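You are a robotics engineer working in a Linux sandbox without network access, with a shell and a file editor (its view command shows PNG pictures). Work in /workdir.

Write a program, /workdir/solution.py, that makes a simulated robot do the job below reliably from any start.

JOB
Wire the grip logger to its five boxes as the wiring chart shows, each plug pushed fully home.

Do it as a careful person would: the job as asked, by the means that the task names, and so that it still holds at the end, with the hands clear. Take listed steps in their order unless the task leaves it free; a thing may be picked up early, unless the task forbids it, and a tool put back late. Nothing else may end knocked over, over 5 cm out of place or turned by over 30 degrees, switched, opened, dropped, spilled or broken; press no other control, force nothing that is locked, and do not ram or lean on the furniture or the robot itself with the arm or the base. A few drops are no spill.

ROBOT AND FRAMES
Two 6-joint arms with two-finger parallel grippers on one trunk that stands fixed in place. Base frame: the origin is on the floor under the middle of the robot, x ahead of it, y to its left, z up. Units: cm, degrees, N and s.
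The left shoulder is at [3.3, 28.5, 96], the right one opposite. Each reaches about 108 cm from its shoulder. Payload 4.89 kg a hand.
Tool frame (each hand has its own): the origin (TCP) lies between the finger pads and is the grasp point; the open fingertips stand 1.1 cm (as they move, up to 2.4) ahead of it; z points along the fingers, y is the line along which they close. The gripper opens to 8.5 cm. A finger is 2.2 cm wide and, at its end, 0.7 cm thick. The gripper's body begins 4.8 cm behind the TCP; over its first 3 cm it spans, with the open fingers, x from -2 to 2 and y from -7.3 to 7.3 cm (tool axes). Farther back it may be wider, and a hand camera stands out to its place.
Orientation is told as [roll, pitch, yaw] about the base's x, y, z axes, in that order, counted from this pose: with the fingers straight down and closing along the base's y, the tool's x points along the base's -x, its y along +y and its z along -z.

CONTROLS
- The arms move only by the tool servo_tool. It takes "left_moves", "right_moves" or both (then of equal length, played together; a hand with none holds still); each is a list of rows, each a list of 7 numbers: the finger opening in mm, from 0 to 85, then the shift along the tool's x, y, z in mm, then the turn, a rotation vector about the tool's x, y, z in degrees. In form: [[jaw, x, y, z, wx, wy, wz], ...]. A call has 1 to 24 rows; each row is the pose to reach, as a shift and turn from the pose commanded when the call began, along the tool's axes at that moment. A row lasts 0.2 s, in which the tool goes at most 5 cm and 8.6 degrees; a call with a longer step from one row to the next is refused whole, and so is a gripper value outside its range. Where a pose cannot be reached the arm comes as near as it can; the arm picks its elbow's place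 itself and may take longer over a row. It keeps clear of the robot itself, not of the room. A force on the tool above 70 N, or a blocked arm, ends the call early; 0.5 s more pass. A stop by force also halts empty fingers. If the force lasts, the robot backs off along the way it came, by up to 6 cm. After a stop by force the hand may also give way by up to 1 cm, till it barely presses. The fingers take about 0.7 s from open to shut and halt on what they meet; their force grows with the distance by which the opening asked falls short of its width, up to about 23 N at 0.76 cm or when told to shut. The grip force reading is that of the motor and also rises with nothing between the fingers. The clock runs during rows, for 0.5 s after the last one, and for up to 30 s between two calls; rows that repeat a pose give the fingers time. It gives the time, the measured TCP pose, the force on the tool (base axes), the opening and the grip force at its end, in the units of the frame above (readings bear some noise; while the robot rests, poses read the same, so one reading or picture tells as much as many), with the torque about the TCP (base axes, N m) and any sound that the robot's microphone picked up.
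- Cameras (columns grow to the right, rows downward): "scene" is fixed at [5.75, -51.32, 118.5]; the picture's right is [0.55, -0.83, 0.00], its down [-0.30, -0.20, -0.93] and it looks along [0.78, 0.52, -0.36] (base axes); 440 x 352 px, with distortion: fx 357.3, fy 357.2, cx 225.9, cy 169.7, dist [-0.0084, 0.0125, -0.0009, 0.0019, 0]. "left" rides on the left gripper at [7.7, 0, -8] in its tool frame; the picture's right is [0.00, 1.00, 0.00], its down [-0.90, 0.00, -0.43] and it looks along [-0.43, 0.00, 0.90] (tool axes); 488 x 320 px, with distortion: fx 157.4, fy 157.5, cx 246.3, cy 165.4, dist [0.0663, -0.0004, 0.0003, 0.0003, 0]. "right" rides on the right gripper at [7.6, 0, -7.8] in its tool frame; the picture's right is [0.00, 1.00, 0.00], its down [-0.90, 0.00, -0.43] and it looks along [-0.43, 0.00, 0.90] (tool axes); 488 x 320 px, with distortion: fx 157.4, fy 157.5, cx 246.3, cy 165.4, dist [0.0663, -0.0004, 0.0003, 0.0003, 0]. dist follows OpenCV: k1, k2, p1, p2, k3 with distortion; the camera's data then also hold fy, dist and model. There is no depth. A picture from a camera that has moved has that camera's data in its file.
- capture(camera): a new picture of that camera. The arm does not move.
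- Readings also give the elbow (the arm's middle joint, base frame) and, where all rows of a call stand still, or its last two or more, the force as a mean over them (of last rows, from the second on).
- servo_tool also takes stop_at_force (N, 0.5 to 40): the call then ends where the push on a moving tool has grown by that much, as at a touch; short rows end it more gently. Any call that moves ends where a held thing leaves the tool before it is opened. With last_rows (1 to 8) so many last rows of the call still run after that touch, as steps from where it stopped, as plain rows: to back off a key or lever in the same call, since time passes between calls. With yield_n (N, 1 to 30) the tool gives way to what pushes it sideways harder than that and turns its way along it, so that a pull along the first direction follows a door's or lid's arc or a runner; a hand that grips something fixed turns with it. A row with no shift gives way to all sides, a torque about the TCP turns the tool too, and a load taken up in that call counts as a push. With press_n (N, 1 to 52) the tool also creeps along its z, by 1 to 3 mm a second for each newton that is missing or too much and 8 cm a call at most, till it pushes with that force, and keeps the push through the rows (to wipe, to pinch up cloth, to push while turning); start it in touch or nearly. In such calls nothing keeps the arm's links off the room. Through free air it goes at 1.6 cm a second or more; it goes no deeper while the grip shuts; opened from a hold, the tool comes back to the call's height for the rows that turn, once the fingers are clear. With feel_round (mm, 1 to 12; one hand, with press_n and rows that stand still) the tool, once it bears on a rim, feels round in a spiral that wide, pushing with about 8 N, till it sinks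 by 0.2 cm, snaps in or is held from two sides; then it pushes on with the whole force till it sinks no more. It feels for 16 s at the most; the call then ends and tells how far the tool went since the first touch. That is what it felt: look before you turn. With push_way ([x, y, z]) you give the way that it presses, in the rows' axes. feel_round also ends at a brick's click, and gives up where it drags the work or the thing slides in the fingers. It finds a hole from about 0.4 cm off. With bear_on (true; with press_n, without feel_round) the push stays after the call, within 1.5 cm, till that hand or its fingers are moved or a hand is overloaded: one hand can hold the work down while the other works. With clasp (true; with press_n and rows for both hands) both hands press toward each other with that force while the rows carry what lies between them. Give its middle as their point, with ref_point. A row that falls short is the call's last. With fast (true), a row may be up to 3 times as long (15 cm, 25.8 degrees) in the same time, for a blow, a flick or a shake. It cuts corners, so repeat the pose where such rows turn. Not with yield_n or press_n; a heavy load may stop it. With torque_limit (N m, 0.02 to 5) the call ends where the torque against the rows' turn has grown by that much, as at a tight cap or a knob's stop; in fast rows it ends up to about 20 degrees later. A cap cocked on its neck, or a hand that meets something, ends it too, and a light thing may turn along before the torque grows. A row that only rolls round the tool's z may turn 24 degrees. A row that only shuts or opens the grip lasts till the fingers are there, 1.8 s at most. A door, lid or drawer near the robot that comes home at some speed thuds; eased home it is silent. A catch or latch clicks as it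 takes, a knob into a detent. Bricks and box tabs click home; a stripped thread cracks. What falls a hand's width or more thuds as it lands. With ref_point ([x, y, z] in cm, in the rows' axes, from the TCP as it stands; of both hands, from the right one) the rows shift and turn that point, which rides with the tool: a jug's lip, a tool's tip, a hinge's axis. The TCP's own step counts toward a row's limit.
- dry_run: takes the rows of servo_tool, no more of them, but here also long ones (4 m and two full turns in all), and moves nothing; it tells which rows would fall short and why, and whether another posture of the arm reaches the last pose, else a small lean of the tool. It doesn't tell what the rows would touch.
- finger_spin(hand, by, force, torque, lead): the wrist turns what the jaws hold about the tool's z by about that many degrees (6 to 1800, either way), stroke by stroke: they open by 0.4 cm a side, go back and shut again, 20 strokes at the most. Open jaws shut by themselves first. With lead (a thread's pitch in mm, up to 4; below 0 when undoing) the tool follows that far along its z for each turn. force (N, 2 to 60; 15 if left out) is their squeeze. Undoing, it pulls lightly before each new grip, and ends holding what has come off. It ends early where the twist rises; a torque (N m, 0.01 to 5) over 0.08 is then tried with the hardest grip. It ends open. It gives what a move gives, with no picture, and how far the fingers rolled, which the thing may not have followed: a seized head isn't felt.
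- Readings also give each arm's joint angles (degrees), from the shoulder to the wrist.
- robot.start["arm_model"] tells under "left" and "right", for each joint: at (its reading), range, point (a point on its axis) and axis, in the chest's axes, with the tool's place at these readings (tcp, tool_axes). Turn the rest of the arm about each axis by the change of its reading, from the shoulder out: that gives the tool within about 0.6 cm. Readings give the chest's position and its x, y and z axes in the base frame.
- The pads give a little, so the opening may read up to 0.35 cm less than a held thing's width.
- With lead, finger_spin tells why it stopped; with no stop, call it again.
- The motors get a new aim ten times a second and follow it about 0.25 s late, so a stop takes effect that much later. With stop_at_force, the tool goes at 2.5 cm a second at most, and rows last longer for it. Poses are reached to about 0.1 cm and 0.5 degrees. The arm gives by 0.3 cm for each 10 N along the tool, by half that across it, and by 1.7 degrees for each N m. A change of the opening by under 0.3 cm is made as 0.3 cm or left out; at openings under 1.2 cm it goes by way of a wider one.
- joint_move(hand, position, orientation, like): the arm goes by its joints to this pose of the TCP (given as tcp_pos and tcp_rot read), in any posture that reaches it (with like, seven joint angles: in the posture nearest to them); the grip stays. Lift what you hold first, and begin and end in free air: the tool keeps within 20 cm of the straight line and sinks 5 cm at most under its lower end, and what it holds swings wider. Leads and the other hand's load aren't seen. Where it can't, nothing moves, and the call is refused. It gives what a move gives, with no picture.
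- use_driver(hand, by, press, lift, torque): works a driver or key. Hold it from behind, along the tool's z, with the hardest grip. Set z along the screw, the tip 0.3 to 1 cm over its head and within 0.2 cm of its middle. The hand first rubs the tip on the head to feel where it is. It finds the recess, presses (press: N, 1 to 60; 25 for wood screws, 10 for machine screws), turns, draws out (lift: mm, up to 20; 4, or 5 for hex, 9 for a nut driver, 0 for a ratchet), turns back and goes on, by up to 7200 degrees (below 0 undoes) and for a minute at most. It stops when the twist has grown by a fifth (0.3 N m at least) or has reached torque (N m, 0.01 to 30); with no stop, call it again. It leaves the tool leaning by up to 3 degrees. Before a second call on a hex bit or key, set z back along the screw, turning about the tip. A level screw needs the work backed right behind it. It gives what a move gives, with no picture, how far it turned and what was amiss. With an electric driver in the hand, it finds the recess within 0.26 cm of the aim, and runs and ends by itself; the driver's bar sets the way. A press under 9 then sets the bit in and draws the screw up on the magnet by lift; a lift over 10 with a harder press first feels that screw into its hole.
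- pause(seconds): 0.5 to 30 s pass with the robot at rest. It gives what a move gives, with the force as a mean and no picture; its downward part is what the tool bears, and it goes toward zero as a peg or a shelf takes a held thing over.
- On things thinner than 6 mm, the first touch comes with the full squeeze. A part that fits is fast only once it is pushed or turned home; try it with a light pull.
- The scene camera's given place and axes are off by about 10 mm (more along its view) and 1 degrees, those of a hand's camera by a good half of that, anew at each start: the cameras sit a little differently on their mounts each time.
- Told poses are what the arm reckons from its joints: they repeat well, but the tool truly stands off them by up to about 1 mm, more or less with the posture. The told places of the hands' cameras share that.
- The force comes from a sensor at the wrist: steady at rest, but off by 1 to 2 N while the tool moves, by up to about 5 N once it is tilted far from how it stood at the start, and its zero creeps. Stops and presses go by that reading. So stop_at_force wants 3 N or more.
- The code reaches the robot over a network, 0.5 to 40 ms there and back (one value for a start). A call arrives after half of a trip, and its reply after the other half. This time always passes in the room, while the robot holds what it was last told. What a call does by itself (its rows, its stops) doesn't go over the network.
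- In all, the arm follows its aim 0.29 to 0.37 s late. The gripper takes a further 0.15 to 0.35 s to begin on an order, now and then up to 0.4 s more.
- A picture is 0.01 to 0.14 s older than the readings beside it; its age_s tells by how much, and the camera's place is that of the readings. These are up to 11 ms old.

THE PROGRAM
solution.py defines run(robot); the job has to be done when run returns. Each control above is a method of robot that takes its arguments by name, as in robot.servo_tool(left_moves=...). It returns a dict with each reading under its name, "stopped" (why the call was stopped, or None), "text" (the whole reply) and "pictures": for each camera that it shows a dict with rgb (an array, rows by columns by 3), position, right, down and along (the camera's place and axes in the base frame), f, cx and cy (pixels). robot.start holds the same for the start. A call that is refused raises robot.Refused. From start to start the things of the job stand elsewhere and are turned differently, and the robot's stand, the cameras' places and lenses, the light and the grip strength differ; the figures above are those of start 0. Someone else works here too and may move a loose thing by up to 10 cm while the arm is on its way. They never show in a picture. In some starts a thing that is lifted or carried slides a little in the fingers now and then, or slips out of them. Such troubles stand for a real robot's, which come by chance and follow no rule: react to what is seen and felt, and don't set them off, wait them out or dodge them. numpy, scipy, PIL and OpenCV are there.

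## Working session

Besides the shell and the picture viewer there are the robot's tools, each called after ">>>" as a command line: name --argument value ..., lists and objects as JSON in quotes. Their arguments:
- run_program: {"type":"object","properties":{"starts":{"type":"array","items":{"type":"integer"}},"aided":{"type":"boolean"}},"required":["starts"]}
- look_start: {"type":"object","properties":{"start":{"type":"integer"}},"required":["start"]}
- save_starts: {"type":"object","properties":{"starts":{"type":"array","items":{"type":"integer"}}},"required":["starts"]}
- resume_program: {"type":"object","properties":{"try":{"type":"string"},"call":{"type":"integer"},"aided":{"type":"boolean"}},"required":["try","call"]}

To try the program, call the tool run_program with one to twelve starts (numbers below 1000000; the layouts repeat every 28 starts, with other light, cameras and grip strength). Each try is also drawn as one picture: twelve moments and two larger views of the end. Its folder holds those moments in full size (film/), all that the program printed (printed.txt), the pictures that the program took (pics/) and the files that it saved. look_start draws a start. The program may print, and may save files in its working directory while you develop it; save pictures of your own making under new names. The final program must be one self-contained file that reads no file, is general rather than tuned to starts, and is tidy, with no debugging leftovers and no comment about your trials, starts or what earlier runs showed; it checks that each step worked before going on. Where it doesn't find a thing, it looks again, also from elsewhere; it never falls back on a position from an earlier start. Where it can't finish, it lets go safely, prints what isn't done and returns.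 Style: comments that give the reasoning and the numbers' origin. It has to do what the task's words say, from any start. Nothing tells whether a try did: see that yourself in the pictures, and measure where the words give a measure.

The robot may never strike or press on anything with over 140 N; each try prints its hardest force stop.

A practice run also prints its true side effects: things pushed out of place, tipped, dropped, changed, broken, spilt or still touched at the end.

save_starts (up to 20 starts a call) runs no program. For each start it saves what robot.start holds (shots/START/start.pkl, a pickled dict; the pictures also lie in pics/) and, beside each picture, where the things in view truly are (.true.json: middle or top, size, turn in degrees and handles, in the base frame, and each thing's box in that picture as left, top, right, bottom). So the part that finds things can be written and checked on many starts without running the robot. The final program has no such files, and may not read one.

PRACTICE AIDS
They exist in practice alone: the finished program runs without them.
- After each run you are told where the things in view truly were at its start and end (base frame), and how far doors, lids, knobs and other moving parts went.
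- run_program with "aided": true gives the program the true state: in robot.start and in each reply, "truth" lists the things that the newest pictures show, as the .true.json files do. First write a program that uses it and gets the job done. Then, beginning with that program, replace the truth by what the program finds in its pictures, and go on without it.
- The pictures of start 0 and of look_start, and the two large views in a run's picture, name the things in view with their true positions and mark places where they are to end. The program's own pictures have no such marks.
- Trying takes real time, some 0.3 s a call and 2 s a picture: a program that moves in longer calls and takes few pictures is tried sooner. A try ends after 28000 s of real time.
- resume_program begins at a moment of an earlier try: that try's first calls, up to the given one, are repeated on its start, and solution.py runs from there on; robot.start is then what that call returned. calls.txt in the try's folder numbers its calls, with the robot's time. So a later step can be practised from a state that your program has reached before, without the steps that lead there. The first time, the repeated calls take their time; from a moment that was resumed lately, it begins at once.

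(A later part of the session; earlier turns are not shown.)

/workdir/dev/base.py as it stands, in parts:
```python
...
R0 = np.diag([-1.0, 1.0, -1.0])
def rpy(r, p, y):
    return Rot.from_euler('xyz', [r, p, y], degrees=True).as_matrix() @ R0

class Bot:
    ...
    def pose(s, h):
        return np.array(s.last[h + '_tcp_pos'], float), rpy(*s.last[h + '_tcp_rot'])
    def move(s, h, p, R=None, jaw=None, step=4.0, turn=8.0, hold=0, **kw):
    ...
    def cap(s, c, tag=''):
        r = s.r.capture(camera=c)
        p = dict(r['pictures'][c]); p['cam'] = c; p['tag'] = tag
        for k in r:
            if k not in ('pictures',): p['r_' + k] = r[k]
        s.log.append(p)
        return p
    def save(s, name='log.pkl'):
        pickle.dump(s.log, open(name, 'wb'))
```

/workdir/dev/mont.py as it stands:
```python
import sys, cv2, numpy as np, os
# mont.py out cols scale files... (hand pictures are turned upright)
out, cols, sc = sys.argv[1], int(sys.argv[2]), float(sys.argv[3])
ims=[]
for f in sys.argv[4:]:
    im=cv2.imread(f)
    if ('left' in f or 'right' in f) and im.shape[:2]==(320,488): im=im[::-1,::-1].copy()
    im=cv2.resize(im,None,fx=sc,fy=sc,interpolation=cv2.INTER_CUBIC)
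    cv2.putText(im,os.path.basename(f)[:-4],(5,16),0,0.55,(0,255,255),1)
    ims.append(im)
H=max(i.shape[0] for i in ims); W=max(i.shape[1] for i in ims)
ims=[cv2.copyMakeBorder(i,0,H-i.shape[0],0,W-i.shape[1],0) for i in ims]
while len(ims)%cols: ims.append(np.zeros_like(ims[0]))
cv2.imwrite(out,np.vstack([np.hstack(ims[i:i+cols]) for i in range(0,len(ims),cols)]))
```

View /workdir/view/a.png

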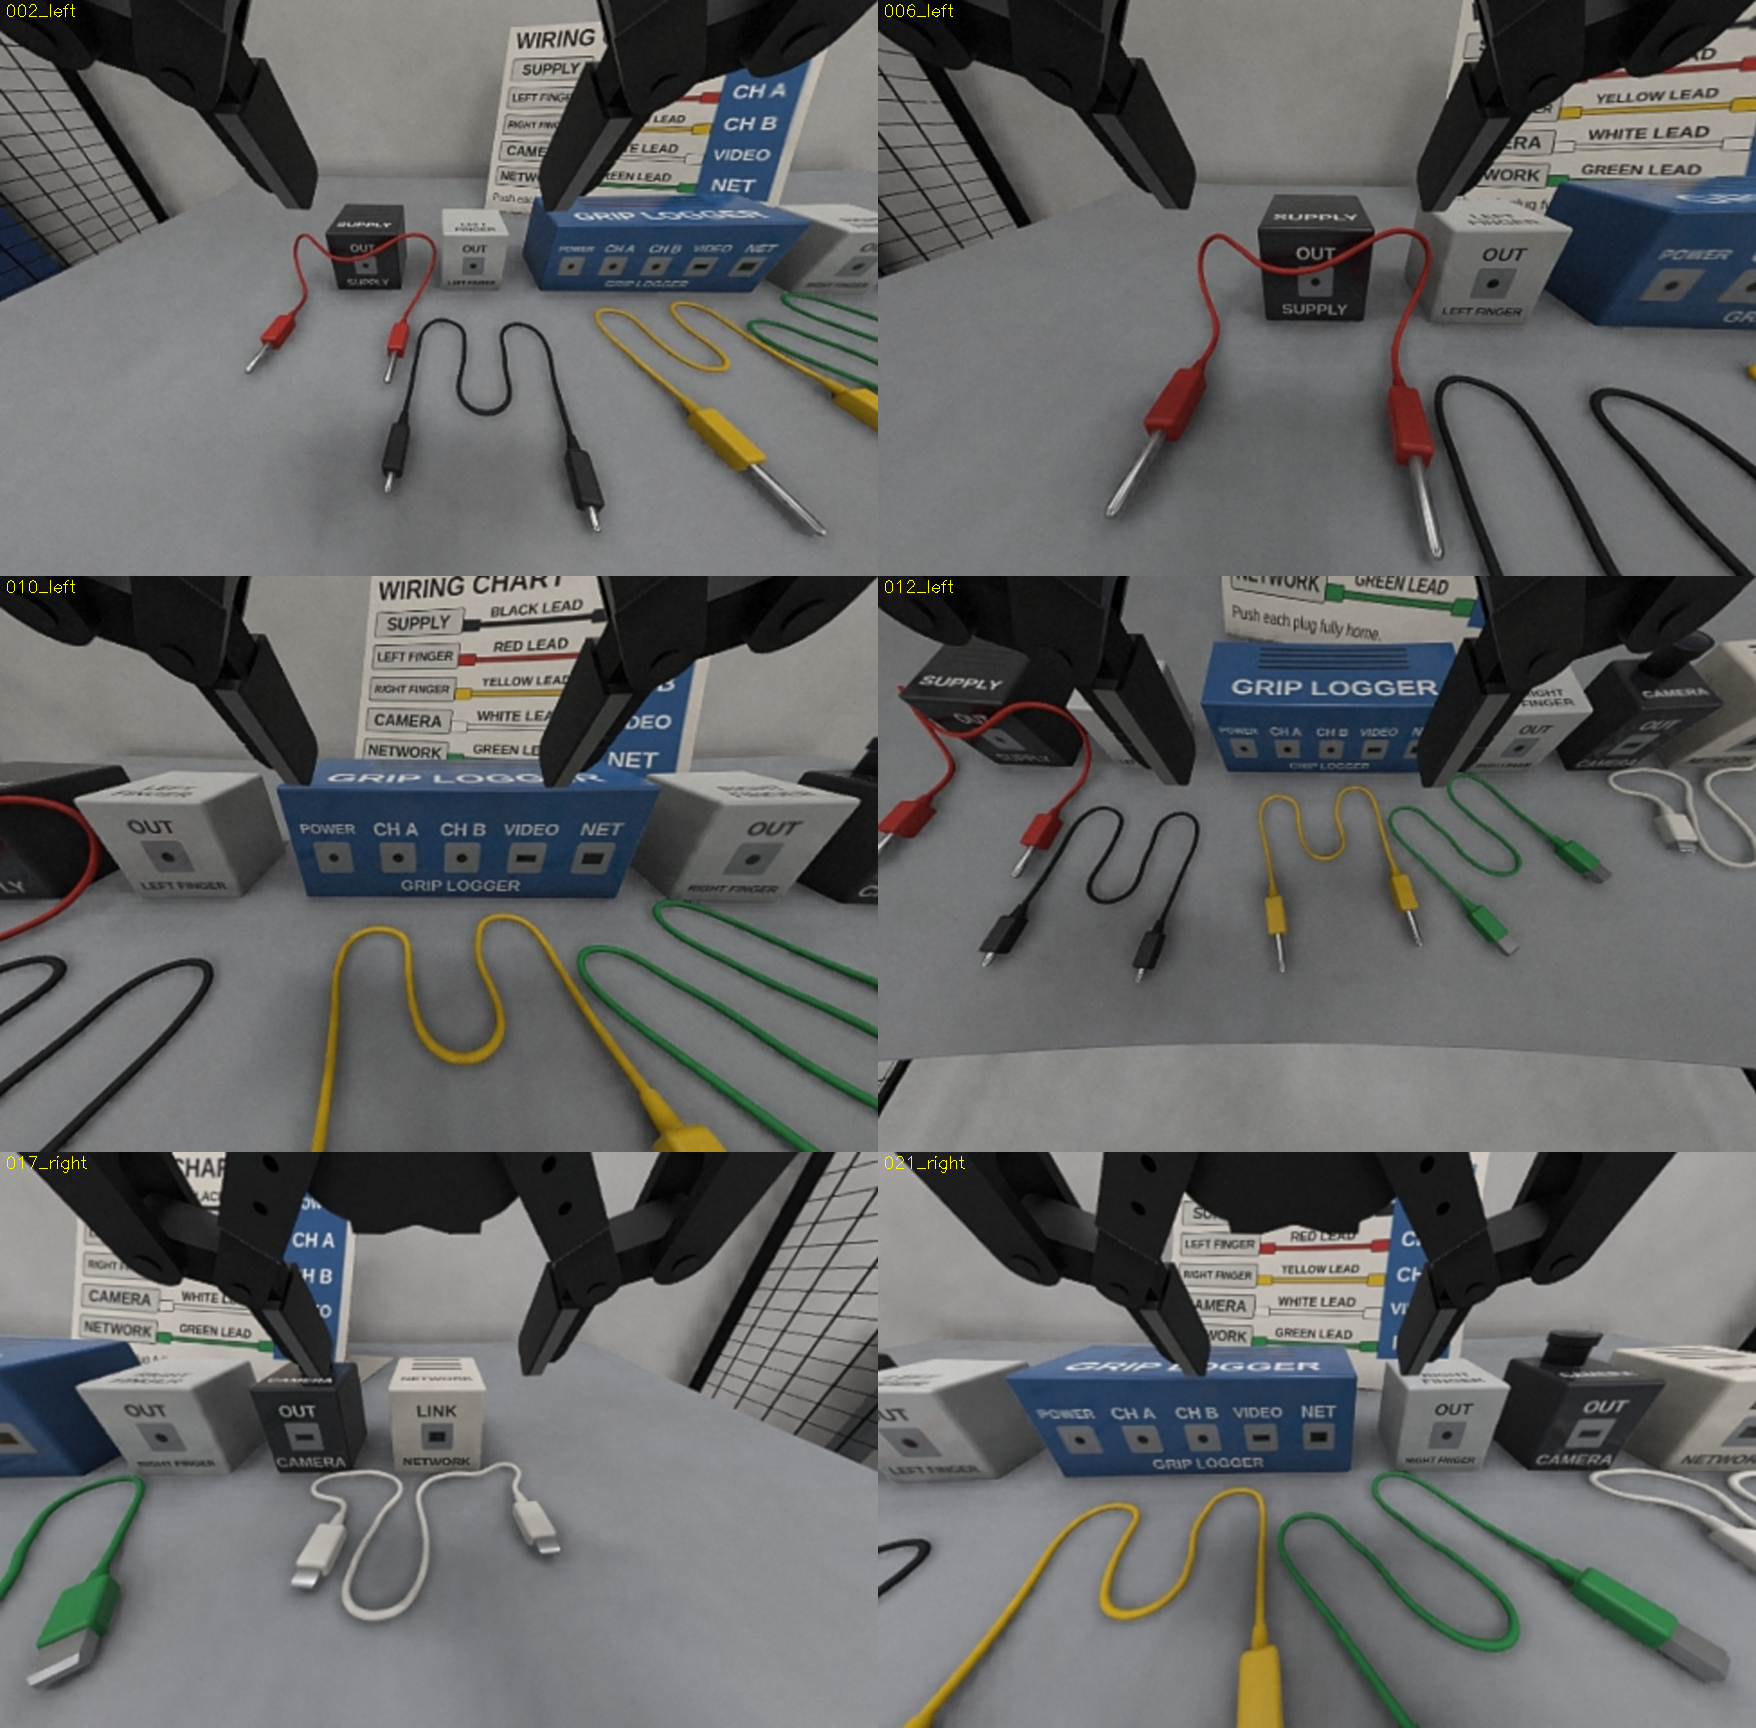

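```bash
cd /workdir; cat > dev/geo.py <<'EOF'
import numpy as np, cv2, pickle, json
from scipy.spatial.transform import Rotation as Rot
def camR(p): 
    M=np.array([p['right'],p['down'],p['along']],float).T
    u,_,vt=np.linalg.svd(M); return u@vt
def K(p): return np.array([[p['f'],0,p['cx']],[0,p['fy'],p['cy']],[0,0,1.]])
def proj(p,X):
    X=np.atleast_2d(X); c=(X-np.array(p['position']))@camR(p)
    return cv2.projectPoints(c.astype(float),np.zeros(3),np.zeros(3),K(p),np.array(p['dist'],float))[0][:,0]
def ray(p,uv):
    uv=np.atleast_2d(np.array(uv,float))
    n=cv2.undistortPointsIter(uv[:,None],K(p),np.array(p['dist'],float),None,None,(3,50,1e-9))[:,0]
    d=np.c_[n,np.ones(len(n))]@camR(p).T
    return d/np.linalg.norm(d,axis=1)[:,None]
def onz(p,uv,z):
    d=ray(p,uv); o=np.array(p['position']); return o+d*((z-o[2])/d[:,2])[:,None]
def ortho(p,o,ex,ey,w,h,res):
    g=np.mgrid[0:int(h/res),0:int(w/res)]
    X=np.array(o)+g[1].reshape(-1,1)*res*np.array(ex)+g[0].reshape(-1,1)*res*np.array(ey)
    uv=proj(p,X).astype(np.float32).reshape(g.shape[1],g.shape[2],2)
    return cv2.remap(p['rgb'],uv[...,0],uv[...,1],cv2.INTER_CUBIC)
EOF
python3 -c "
import sys; sys.path.insert(0,'dev')
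from geo import *
L=pickle.load(open('runs/004_start0/log.pkl','rb'))
for p in L: print(p['cam'],p['position'],p['r_text'][:100])
def uv(x,y,ox,oy): return [487-(x-ox+.5)/1.8+.5, 319-(y-oy+.5)/1.8+.5]
p=L[3]
print(onz(p,[uv(308,897,0,576),uv(617,897,0,576),uv(133,894,0,576),uv(237,896,0,576)],74))
p=L[4]
print(onz(p,[uv(1226,771,878,576),uv(1000,1052,878,576),uv(1300,1044,878,576),uv(1700,1062,878,576)],74))
p=L[8]
print(onz(p,[uv(1062,1476,878,1152),uv(1352,1475,878,1152),uv(1392,1470,878,1152),uv(1484,1469,878,1152)],74))
im=ortho(L[3],[91.3,22,85],[0,-1,0],[0,0,-1],44,12,0.03)
im2=ortho(L[8],[91.3,12,85],[0,-1,0],[0,0,-1],44,12,0.03)
im3=ortho(L[6],[91.3,-12,85],[0,-1,0],[0,0,-1],44,12,0.03)
cv2.imwrite('view/a.png',np.vstack([im,im2,im3])[...,::-1])
"

```

```text
left [59.3  22.03 94.97] taken
left [69.11 29.99 87.95] taken
left [69.06 14.96 88.06] taken
left [ 6.910e+01 -3.000e-02  8.792e+01] taken
left [6.433e+01 2.000e-02 9.991e+01] taken
left [ 57.24  29.99 107.76] taken
right [ 69.29 -40.06  88.13] taken
right [ 69.33 -25.08  88.14] taken
right [69.27 -9.99 88.29] taken
scene [  5.75 -51.32 118.5 ] taken
[[ 86.86973991   9.88509271  74.        ]
 [ 86.82364132 -13.88150843  74.        ]
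 [ 87.56824481  23.02877525  74.        ]
 [ 87.10944415  15.31467164  74.        ]]
[[ 87.22109473   9.89003512  74.        ]
 [ 61.08291584  22.02756595  74.        ]
 [ 60.82100162   0.84700019  74.        ]
 [ 60.78768753 -26.73001236  74.        ]]
[[ 87.4289846    9.10630724  74.        ]
 [ 86.95626714 -13.22033661  74.        ]
 [ 87.55865678 -16.51459713  74.        ]
 [ 87.66273149 -23.76116665  74.        ]]
```

View /workdir/view/a.png

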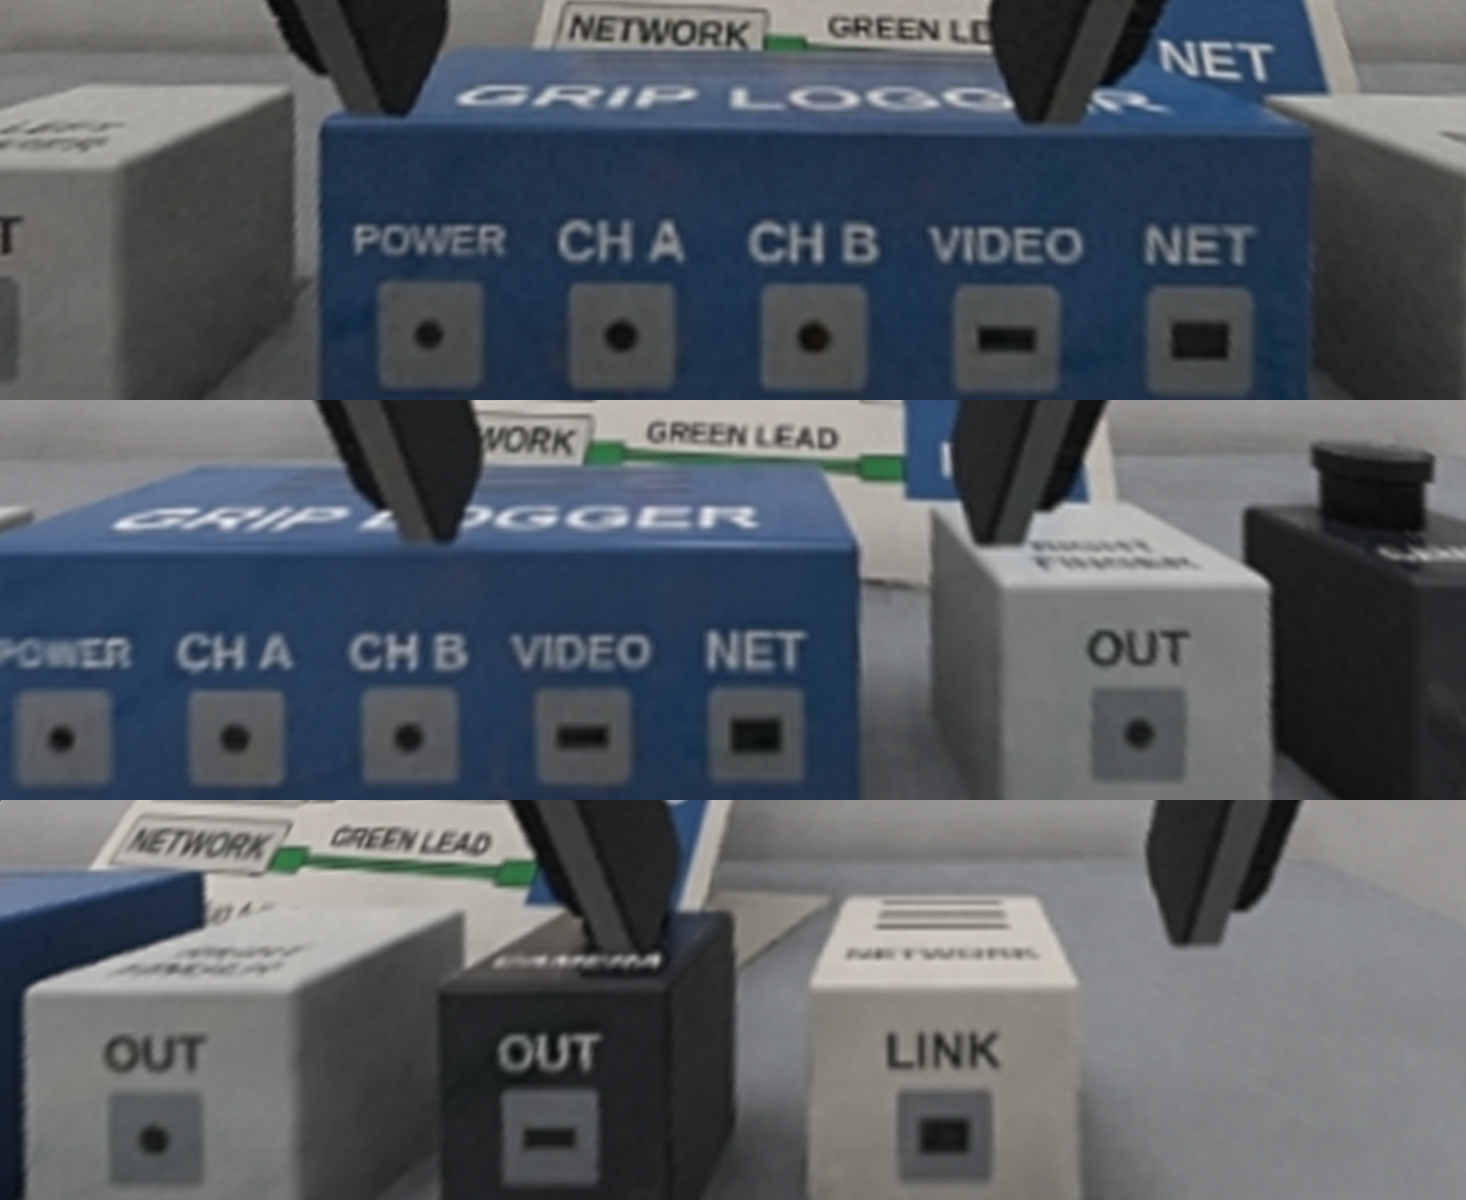

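```bash
cd /workdir; python3 -c "
import sys; sys.path.insert(0,'dev')
from geo import *
L=pickle.load(open('runs/004_start0/log.pkl','rb'))
def top(p,c,yaw,z):
    a=np.radians(yaw+90); ex=np.array([np.cos(a),np.sin(a),0]); ey=np.cross(ex,[0,0,1])
    im=ortho(p,np.array([c[0],c[1],z])-6*ex-2.5*ey,ex,ey,12,5,0.02)
    for k in range(13): cv2.line(im,(k*50,0),(k*50,12 if k!=6 else 30),(255,255,0),1)
    for k in range(-2,3): cv2.line(im,(0,125+k*50),(12,125+k*50),(255,255,0),1)
    return im
a=[top(L[4],(67.5,12.8),83,74.65),top(L[4],(69.2,2.7),101,74.75),top(L[4],(69.6,-15.1),124,74.65),top(L[1],(77.2,25.2),84,74.75)]
b=[top(L[6],(81,-46.6),97,74.55),top(L[6],(79.1,-33.9),84,74.55),top(L[7],(76,-24.5),124,74.65),top(L[1],(78.3,36.5),84,74.75)]
cv2.imwrite('view/a.png',np.hstack([np.vstack(a),np.vstack(b)])[...,::-1])
"

```

```text
(no output)
```

View /workdir/view/a.png

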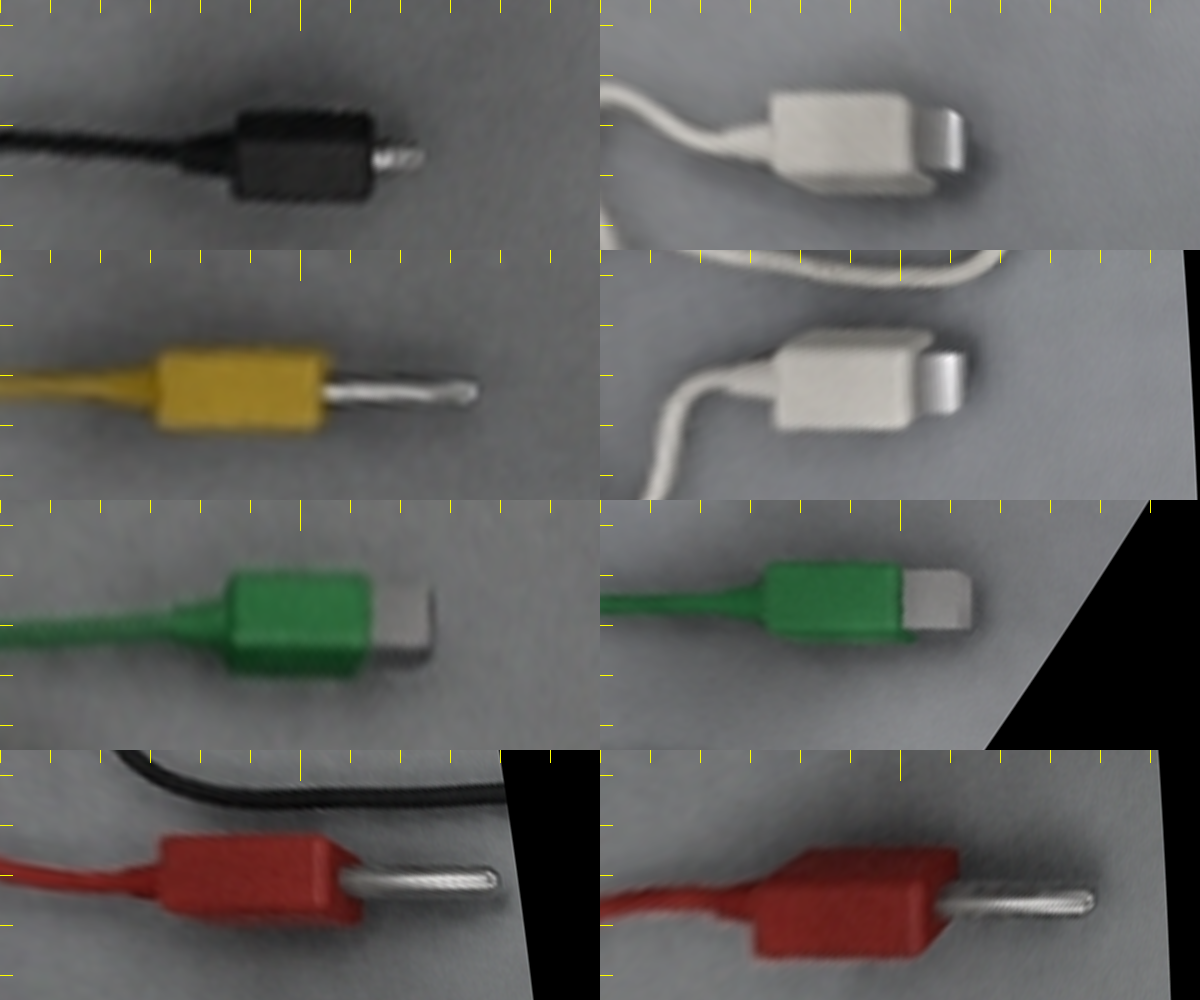

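```bash
cd /workdir; cat dev/base.py > solution.py; cat >> solution.py <<'EOF'

def show(r, h):
    print('  ', r['clock'], r[h+'_tcp_pos'], r[h+'_tcp_rot'], 'F', r[h+'_contact_force'], 'T', r[h+'_wrist_torque'], 'w', r[h+'_width'], r[h+'_finger_force'], r[h+'_joint angles'], r['stopped'])
def truth(b, cam, name):
    r = b.r.capture(camera=cam)
    for t in r['truth']:
        if name in t['name'] and 'plug' in t['name']: print('     T', t['name'], t['centre'], t.get('yaw'), t.get('tilt'), t.get('foot_top_z'))
def run(robot):
    import time, os
    b = Bot(robot); h='left'
    print(robot.start['truth'][:3])
    show(b.move('right', [60, -45, 100], rpy(0, -20, 0)), 'right')
    c = np.array([67.5, 12.8]); a = 173; d = np.array([math.cos(math.radians(a)), math.sin(math.radians(a))])
    g = c + d * (1.4 - 1.9)
    show(b.move(h, [*g, 92], rpy(0, 0, -90), jaw=32), h)
    show(b.move(h, [*g, 84], rpy(0, 0, a-360)), h); b.cap(h)
    show(b.move(h, [*g, 77.5], rpy(0, 0, a-360)), h); b.cap(h)
    show(b.move(h, [*g, 75], rpy(0, 0, a-360), step=0.15, stop_at_force=4), h)
    p, R = b.pose(h)
    show(b.move(h, p + [0, 0, 0.25], rpy(0, 0, a-360)), h); b.cap(h); b.cap('scene')
    p, R = b.pose(h)
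    show(b.move(h, p, rpy(0, 0, a-360), jaw=0, hold=3), h); b.cap(h); truth(b, 'scene', 'black')
    show(b.move(h, p + [0, 0, 6], rpy(0, 0, a-360)), h); b.cap(h); truth(b, 'scene', 'black')
    show(b.move(h, [73, 6, 84], rpy(0, 0, -90)), h); b.cap(h); truth(b, 'scene', 'black')
    show(b.move(h, [78, 6, 82], rpy(0, 0, 0)), h); b.cap(h); truth(b, 'scene', 'black')
    show(b.move(h, [80, 7, 79], rpy(0, 0, 0)), h); b.cap(h); truth(b, 'scene', 'black')
    show(b.move(h, [83, 7, 79], rpy(0, 0, 0)), h); b.cap(h); truth(b, 'scene', 'black')
    b.save()
EOF
```

```text
(no output)
```

>>> run_program --starts '[0]' --aided true

```text
start 0: the program ran to its end; ended at 25 s after 28 calls; force stops 0; side effects: lg black lead a is still touched; picture: runs/005_start0/film.png
truly, at the start (base frame, cm): black lead middle [76.2, 17.5, 74.2]; black plug middle [67.5, 12.8, 74.6], turned 83.0 degrees; black plug middle [68.9, 24.2, 74.6], turned 83.0 degrees; red lead middle [86.4, 30.6, 77.6]; red plug middle [77.2, 25.2, 74.7], turned 84.0 degrees; red plug middle [78.3, 36.5, 74.7], turned 84.0 degrees; yellow lead middle [79.4, -1.2, 74.3]; yellow plug middle [71.3, -8.5, 74.7], turned 101.0 degrees; yellow plug middle [69.2, 2.7, 74.7], turned 101.0 degrees; white lead middle [82.8, -38.5, 74.2]; white plug middle [81.0, -46.6, 74.5], turned 97.0 degrees; white plug middle [79.1, -33.9, 74.5], turned 84.0 degrees; green lead middle [79.3, -15.4, 74.2]; green plug middle [76.0, -24.5, 74.6], turned 124.0 degrees; green plug middle [69.6, -15.1, 74.6], turned 124.0 degrees
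truly, at the end (base frame, cm): black lead middle [76.3, 17.1, 74.7]; black plug middle [83.4, 7.0, 77.0], turned -91.0 degrees; black plug middle [68.7, 24.2, 74.6], turned 81.0 degrees; red lead middle [86.4, 30.6, 77.6]; red plug middle [77.2, 25.2, 74.7], turned 84.0 degrees; red plug middle [78.3, 36.5, 74.7], turned 84.0 degrees; yellow lead middle [79.4, -1.2, 74.3]; yellow plug middle [71.3, -8.5, 74.7], turned 101.0 degrees; yellow plug middle [69.2, 2.7, 74.7], turned 101.0 degrees; white lead middle [82.8, -38.5, 74.2]; white plug middle [81.0, -46.6, 74.5], turned 97.0 degrees; white plug middle [79.1, -33.9, 74.5], turned 84.0 degrees; green lead middle [79.3, -15.4, 74.2]; green plug middle [76.0, -24.5, 74.6], turned 124.0 degrees; green plug middle [69.6, -15.1, 74.6], turned 124.0 degrees; wiring chart middle [115.7, -10.2, 87.3], turned -103.0 degrees
8.03, 12.77, 84.02] [0.1, -0.1, 173.1] F [-0.1, -0.2, 0.2] T [0.02, -0.02, 0.01] w 3.2 0.1 [13.9, 36.0, 0.0, 88.5, 124.4, 89.9, -173.0] None
   10.0 [67.99, 12.72, 77.5] [0.1, -0.2, 173.0] F [-0.1, -0.3, -0.3] T [0.03, -0.02, 0.01] w 3.2 0.0 [14.0, 41.4, 0.0, 90.5, 131.7, 89.9, -173.0] None
STOP stopped in row 10 (left hand): the force on the tool changed by as much as was asked; the commanded pose now lies on the row's line, as far along as the tool got
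   12.7 [68.02, 12.72, 76.32] [0.0, -0.1, 173.0] F [-0.3, 0.0, 1.0] T [0.01, -0.06, 0.01] w 3.2 0.1 [14.0, 42.4, 0.0, 90.7, 133.0, 90.0, -173.0] stopped in row 10 (left hand): the force on the tool changed by as much as was asked; the commanded pose now lies on the row's line, as far along as the tool got
   13.6 [67.97, 12.72, 76.59] [0.1, 0.4, 173.0] F [-0.4, -0.3, 0.1] T [0.05, -0.05, 0.01] w 3.2 0.0 [14.0, 42.1, 0.0, 91.1, 133.6, 90.0, -173.0] None
   15.1 [67.99, 12.71, 76.61] [-0.3, 0.0, 173.0] F [0.0, -0.1, 0.1] T [0.02, -0.03, 0.01] w 1.32 22.8 [14.1, 42.2, 0.0, 90.7, 132.9, 90.3, -172.8] None
     T black plug [67.5, 12.8, 74.7] 82.0 90 [74.0, 75.3]
     T black plug [68.9, 24.2, 74.6] 83.0 90 [74.0, 75.3]
   16.3 [67.94, 12.74, 82.58] [0.4, -0.1, 173.0] F [-0.2, 0.0, -0.4] T [0.01, -0.02, -0.02] w 1.32 22.6 [13.9, 37.0, 0.0, 89.3, 126.2, 89.6, -173.1] None
     T black plug [67.4, 12.8, 80.6] 83.0 90 [80.0, 81.3]
     T black plug [68.9, 24.2, 74.6] 83.0 90 [74.0, 75.3]
   19.6 [73.02, 6.0, 83.98] [0.1, 0.0, -90.3] F [0.0, -0.2, -0.3] T [0.03, 0.0, -0.02] w 1.32 23.1 [18.1, 44.9, 0.0, 72.4, 117.4, 90.0, -72.2] None
     T black plug [73.0, 5.5, 82.0] 179.0 90 [81.4, 82.7]
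     T black plug [68.9, 24.2, 74.6] 83.0 90 [74.0, 75.3]
   22.8 [78.05, 6.02, 82.0] [0.0, 0.2, 0.2] F [-0.2, 0.0, -0.4] T [0.0, -0.03, -0.01] w 1.32 22.7 [16.9, 52.3, 0.0, 61.4, 113.5, 90.0, 17.1] None
     T black plug [78.5, 6.0, 80.0] -90.0 90 [79.4, 80.7]
     T black plug [68.8, 24.2, 74.6] 82.0 90 [74.0, 75.3]
   23.7 [79.98, 7.02, 79.03] [0.3, -0.2, 0.2] F [0.0, 0.0, 0.1] T [0.0, 0.0, 0.0] w 1.32 22.9 [16.0, 55.9, 0.0, 59.2, 115.2, 90.3, 16.2] None
     T black plug [80.4, 7.0, 77.1] -90.0 90 [76.4, 77.8]
     T black plug [68.8, 24.2, 74.6] 82.0 90 [74.0, 75.3]
   24.7 [82.96, 6.98, 79.0] [-0.2, 0.0, -0.2] F [-0.6, -0.6, 0.1] T [0.07, -0.1, 0.0] w 1.32 23.0 [15.3, 60.1, 0.0, 50.9, 111.0, 89.9, 15.1] None
     T black plug [83.4, 7.0, 77.0] -91.0 90 [76.4, 77.7]
     T black plug [68.7, 24.2, 74.6] 81.0 90 [74.0, 75.3]
```

```bash
cd /workdir; ls runs; ls runs/*5_start0/pics/*.png
```

```text
002_start1
004_start0
005_start0
runs/005_start0/pics/000_left.png
runs/005_start0/pics/000_right.png
runs/005_start0/pics/000_scene.png
runs/005_start0/pics/005_left.png
runs/005_start0/pics/007_left.png
runs/005_start0/pics/011_left.png
runs/005_start0/pics/012_scene.png
runs/005_start0/pics/014_left.png
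runs/005_start0/pics/015_scene.png
runs/005_start0/pics/017_left.png
runs/005_start0/pics/018_scene.png
runs/005_start0/pics/020_left.png
runs/005_start0/pics/021_scene.png
runs/005_start0/pics/023_left.png
runs/005_start0/pics/024_scene.png
runs/005_start0/pics/026_left.png
runs/005_start0/pics/027_scene.png
runs/005_start0/pics/029_left.png
runs/005_start0/pics/030_scene.png
```

```bash
cd /workdir; P=runs/005_start0/pics; python3 dev/mont.py view/a.png 2 1.7 $P/005_left.png $P/011_left.png $P/017_left.png $P/023_left.png $P/026_left.png $P/029_left.png; python3 -c "
import cv2, numpy as np
ims=[cv2.resize(cv2.imread('$P/%03d_scene.png'%k)[100:240,90:270],None,fx=4,fy=4,interpolation=cv2.INTER_CUBIC) for k in (15,21,24,30)]
cv2.imwrite('view/b.png',np.vstack([np.hstack(ims[:2]),np.hstack(ims[2:])]))
"
```

```text
(no output)
```

View /workdir/view/a.png

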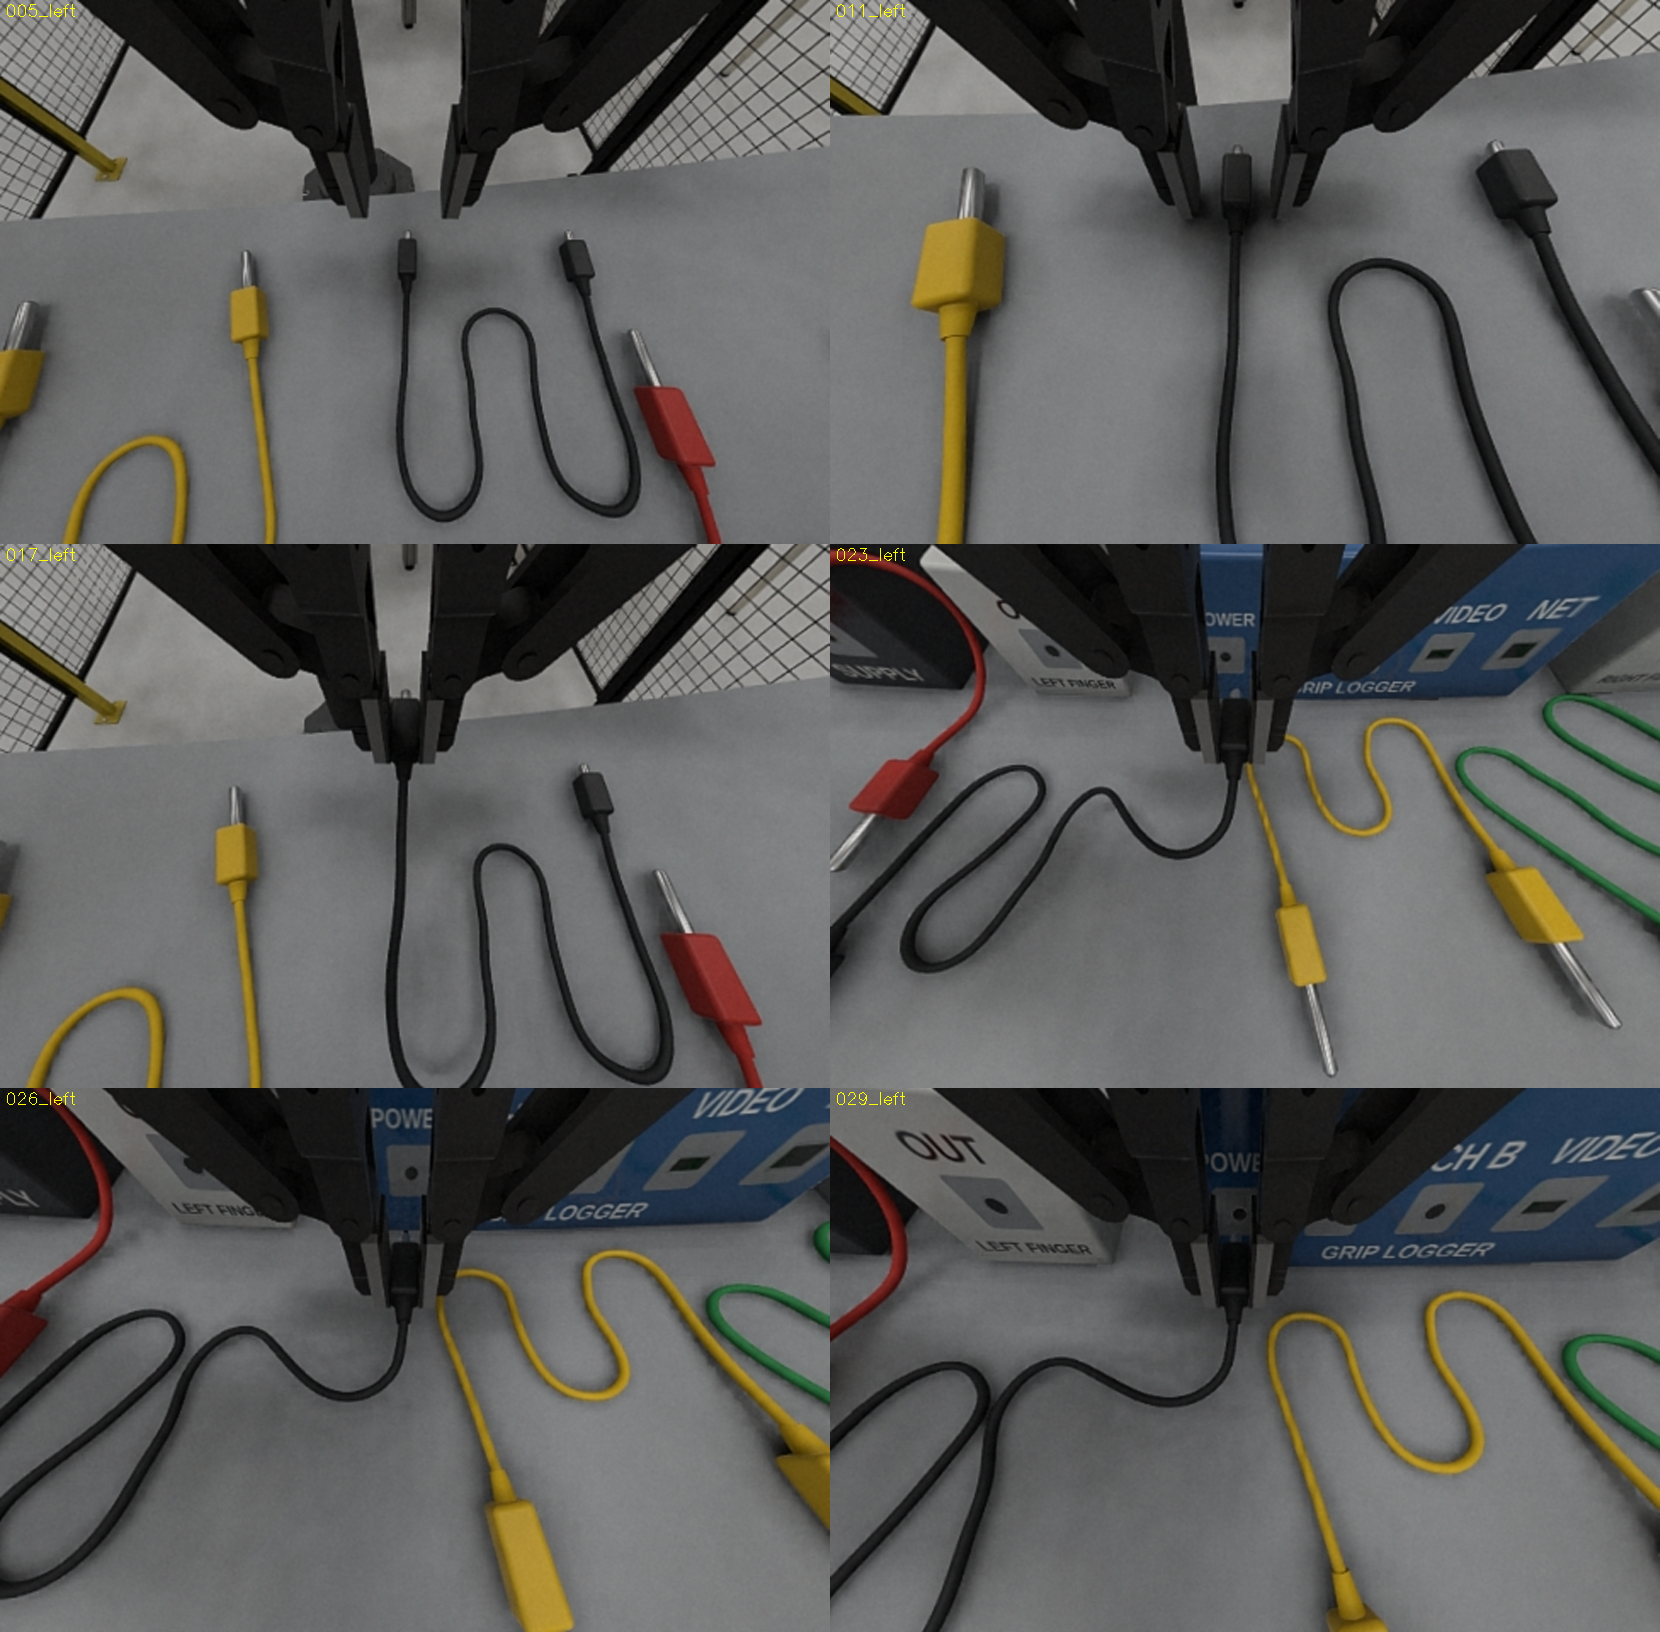

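View /workdir/view/b.png

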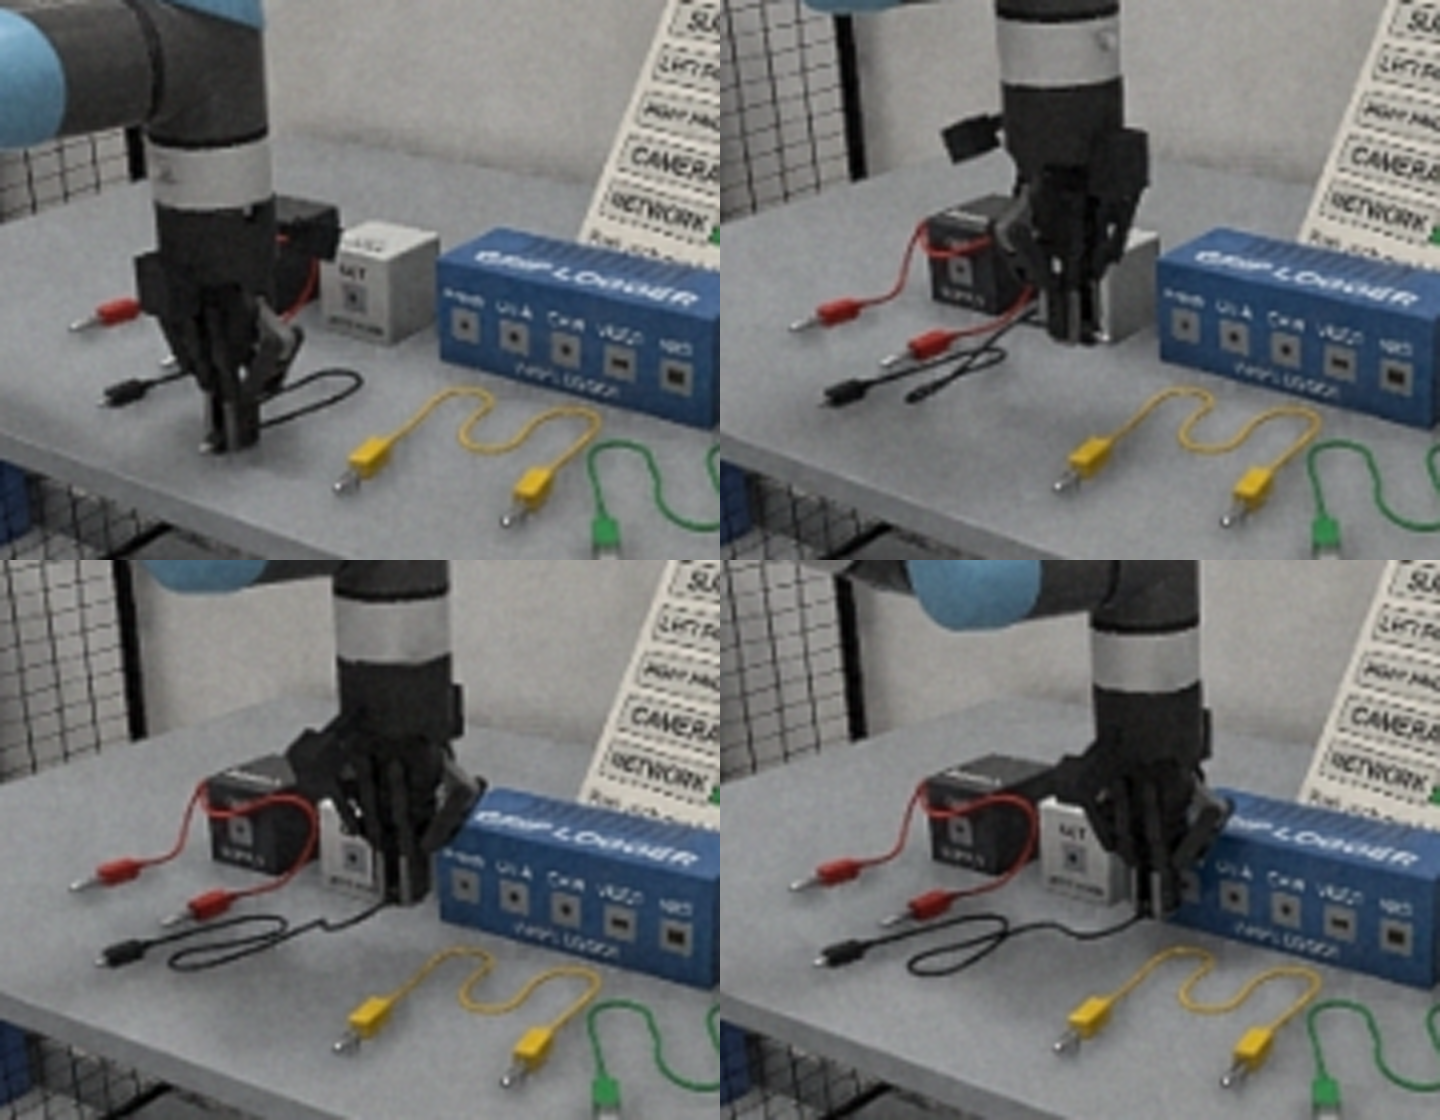

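```bash
cd /workdir; cat >> dev/base.py <<'EOF'
    def move2(s, goals, step=4.5, turn=8.3):
        while True:
            D = {}
            for h, (p, R) in goals.items():
                p0, Rr = s.pose(h)
                D[h] = (Rr.T @ (np.array(p, float) - p0), Rot.from_matrix(Rr.T @ R).as_rotvec(degrees=True))
            n = max(1, int(math.ceil(max(max(np.linalg.norm(d) / step, np.linalg.norm(w) / turn) for d, w in D.values()))))
            m = min(n, 24)
            s.last = s.r.servo_tool(**{h + '_moves': [[float(v) for v in [s.jaw[h], *(d * 10 * k / n), *(w * k / n)]] for k in range(1, m + 1)] for h, (d, w) in D.items()})
            if s.last['stopped']: print('STOP', s.last['stopped'])
            if n <= 24 or s.last['stopped']: return s.last
def att(yaw, tilt, spin=0):
    return Rot.from_euler('zyz', [spin, -tilt, yaw], degrees=True).as_matrix() @ R0
EOF
cat dev/base.py > solution.py; cat >> solution.py <<'EOF'

def run(robot):
    import time
    t0=time.time(); print('start', t0)
    b = Bot(robot)
    CAM = np.array([7.7, 0, -8.0])
    def view(c, yaw, tilt, spin=0):
        R = att(yaw, tilt, spin); return np.array(c) - R @ CAM, R
    V = [(view([64, 30, 99], 0, 5), view([64, -10, 99], 0, 5)),
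         (view([68, 32, 90], -35, 40), view([68, -14, 90], -35, 40)),
         (view([66, 24, 89], 0, 50, 45), view([66, -24, 89], 0, 50, 45)),
         (view([66, 18, 89], 0, 50, -45), view([66, -28, 89], 0, 50, -45)),
         (view([68, 8, 90], 35, 40), view([68, -38, 90], 35, 40)),
         (view([64, 4, 99], 0, 5), view([64, -38, 99], 0, 5)),
         (view([72, 14, 97], 0, 10), view([72, -26, 97], 0, 10)),
         ]
    for l, r in V:
        t=time.time()
        rr = b.move2({'left': l, 'right': r})
        t1=time.time()
        b.cap('left'); b.cap('right')
        print(round(t1-t,1), round(time.time()-t1,1), rr['clock'], np.round(l[0]-rr['left_tcp_pos'],2), np.round(r[0]-rr['right_tcp_pos'],2))
        for p in b.log[-2:]:
            p['pos'], p['R'] = b.pose(p['cam'])
    b.save(); print('end', time.time())
EOF
```

```text
(no output)
```

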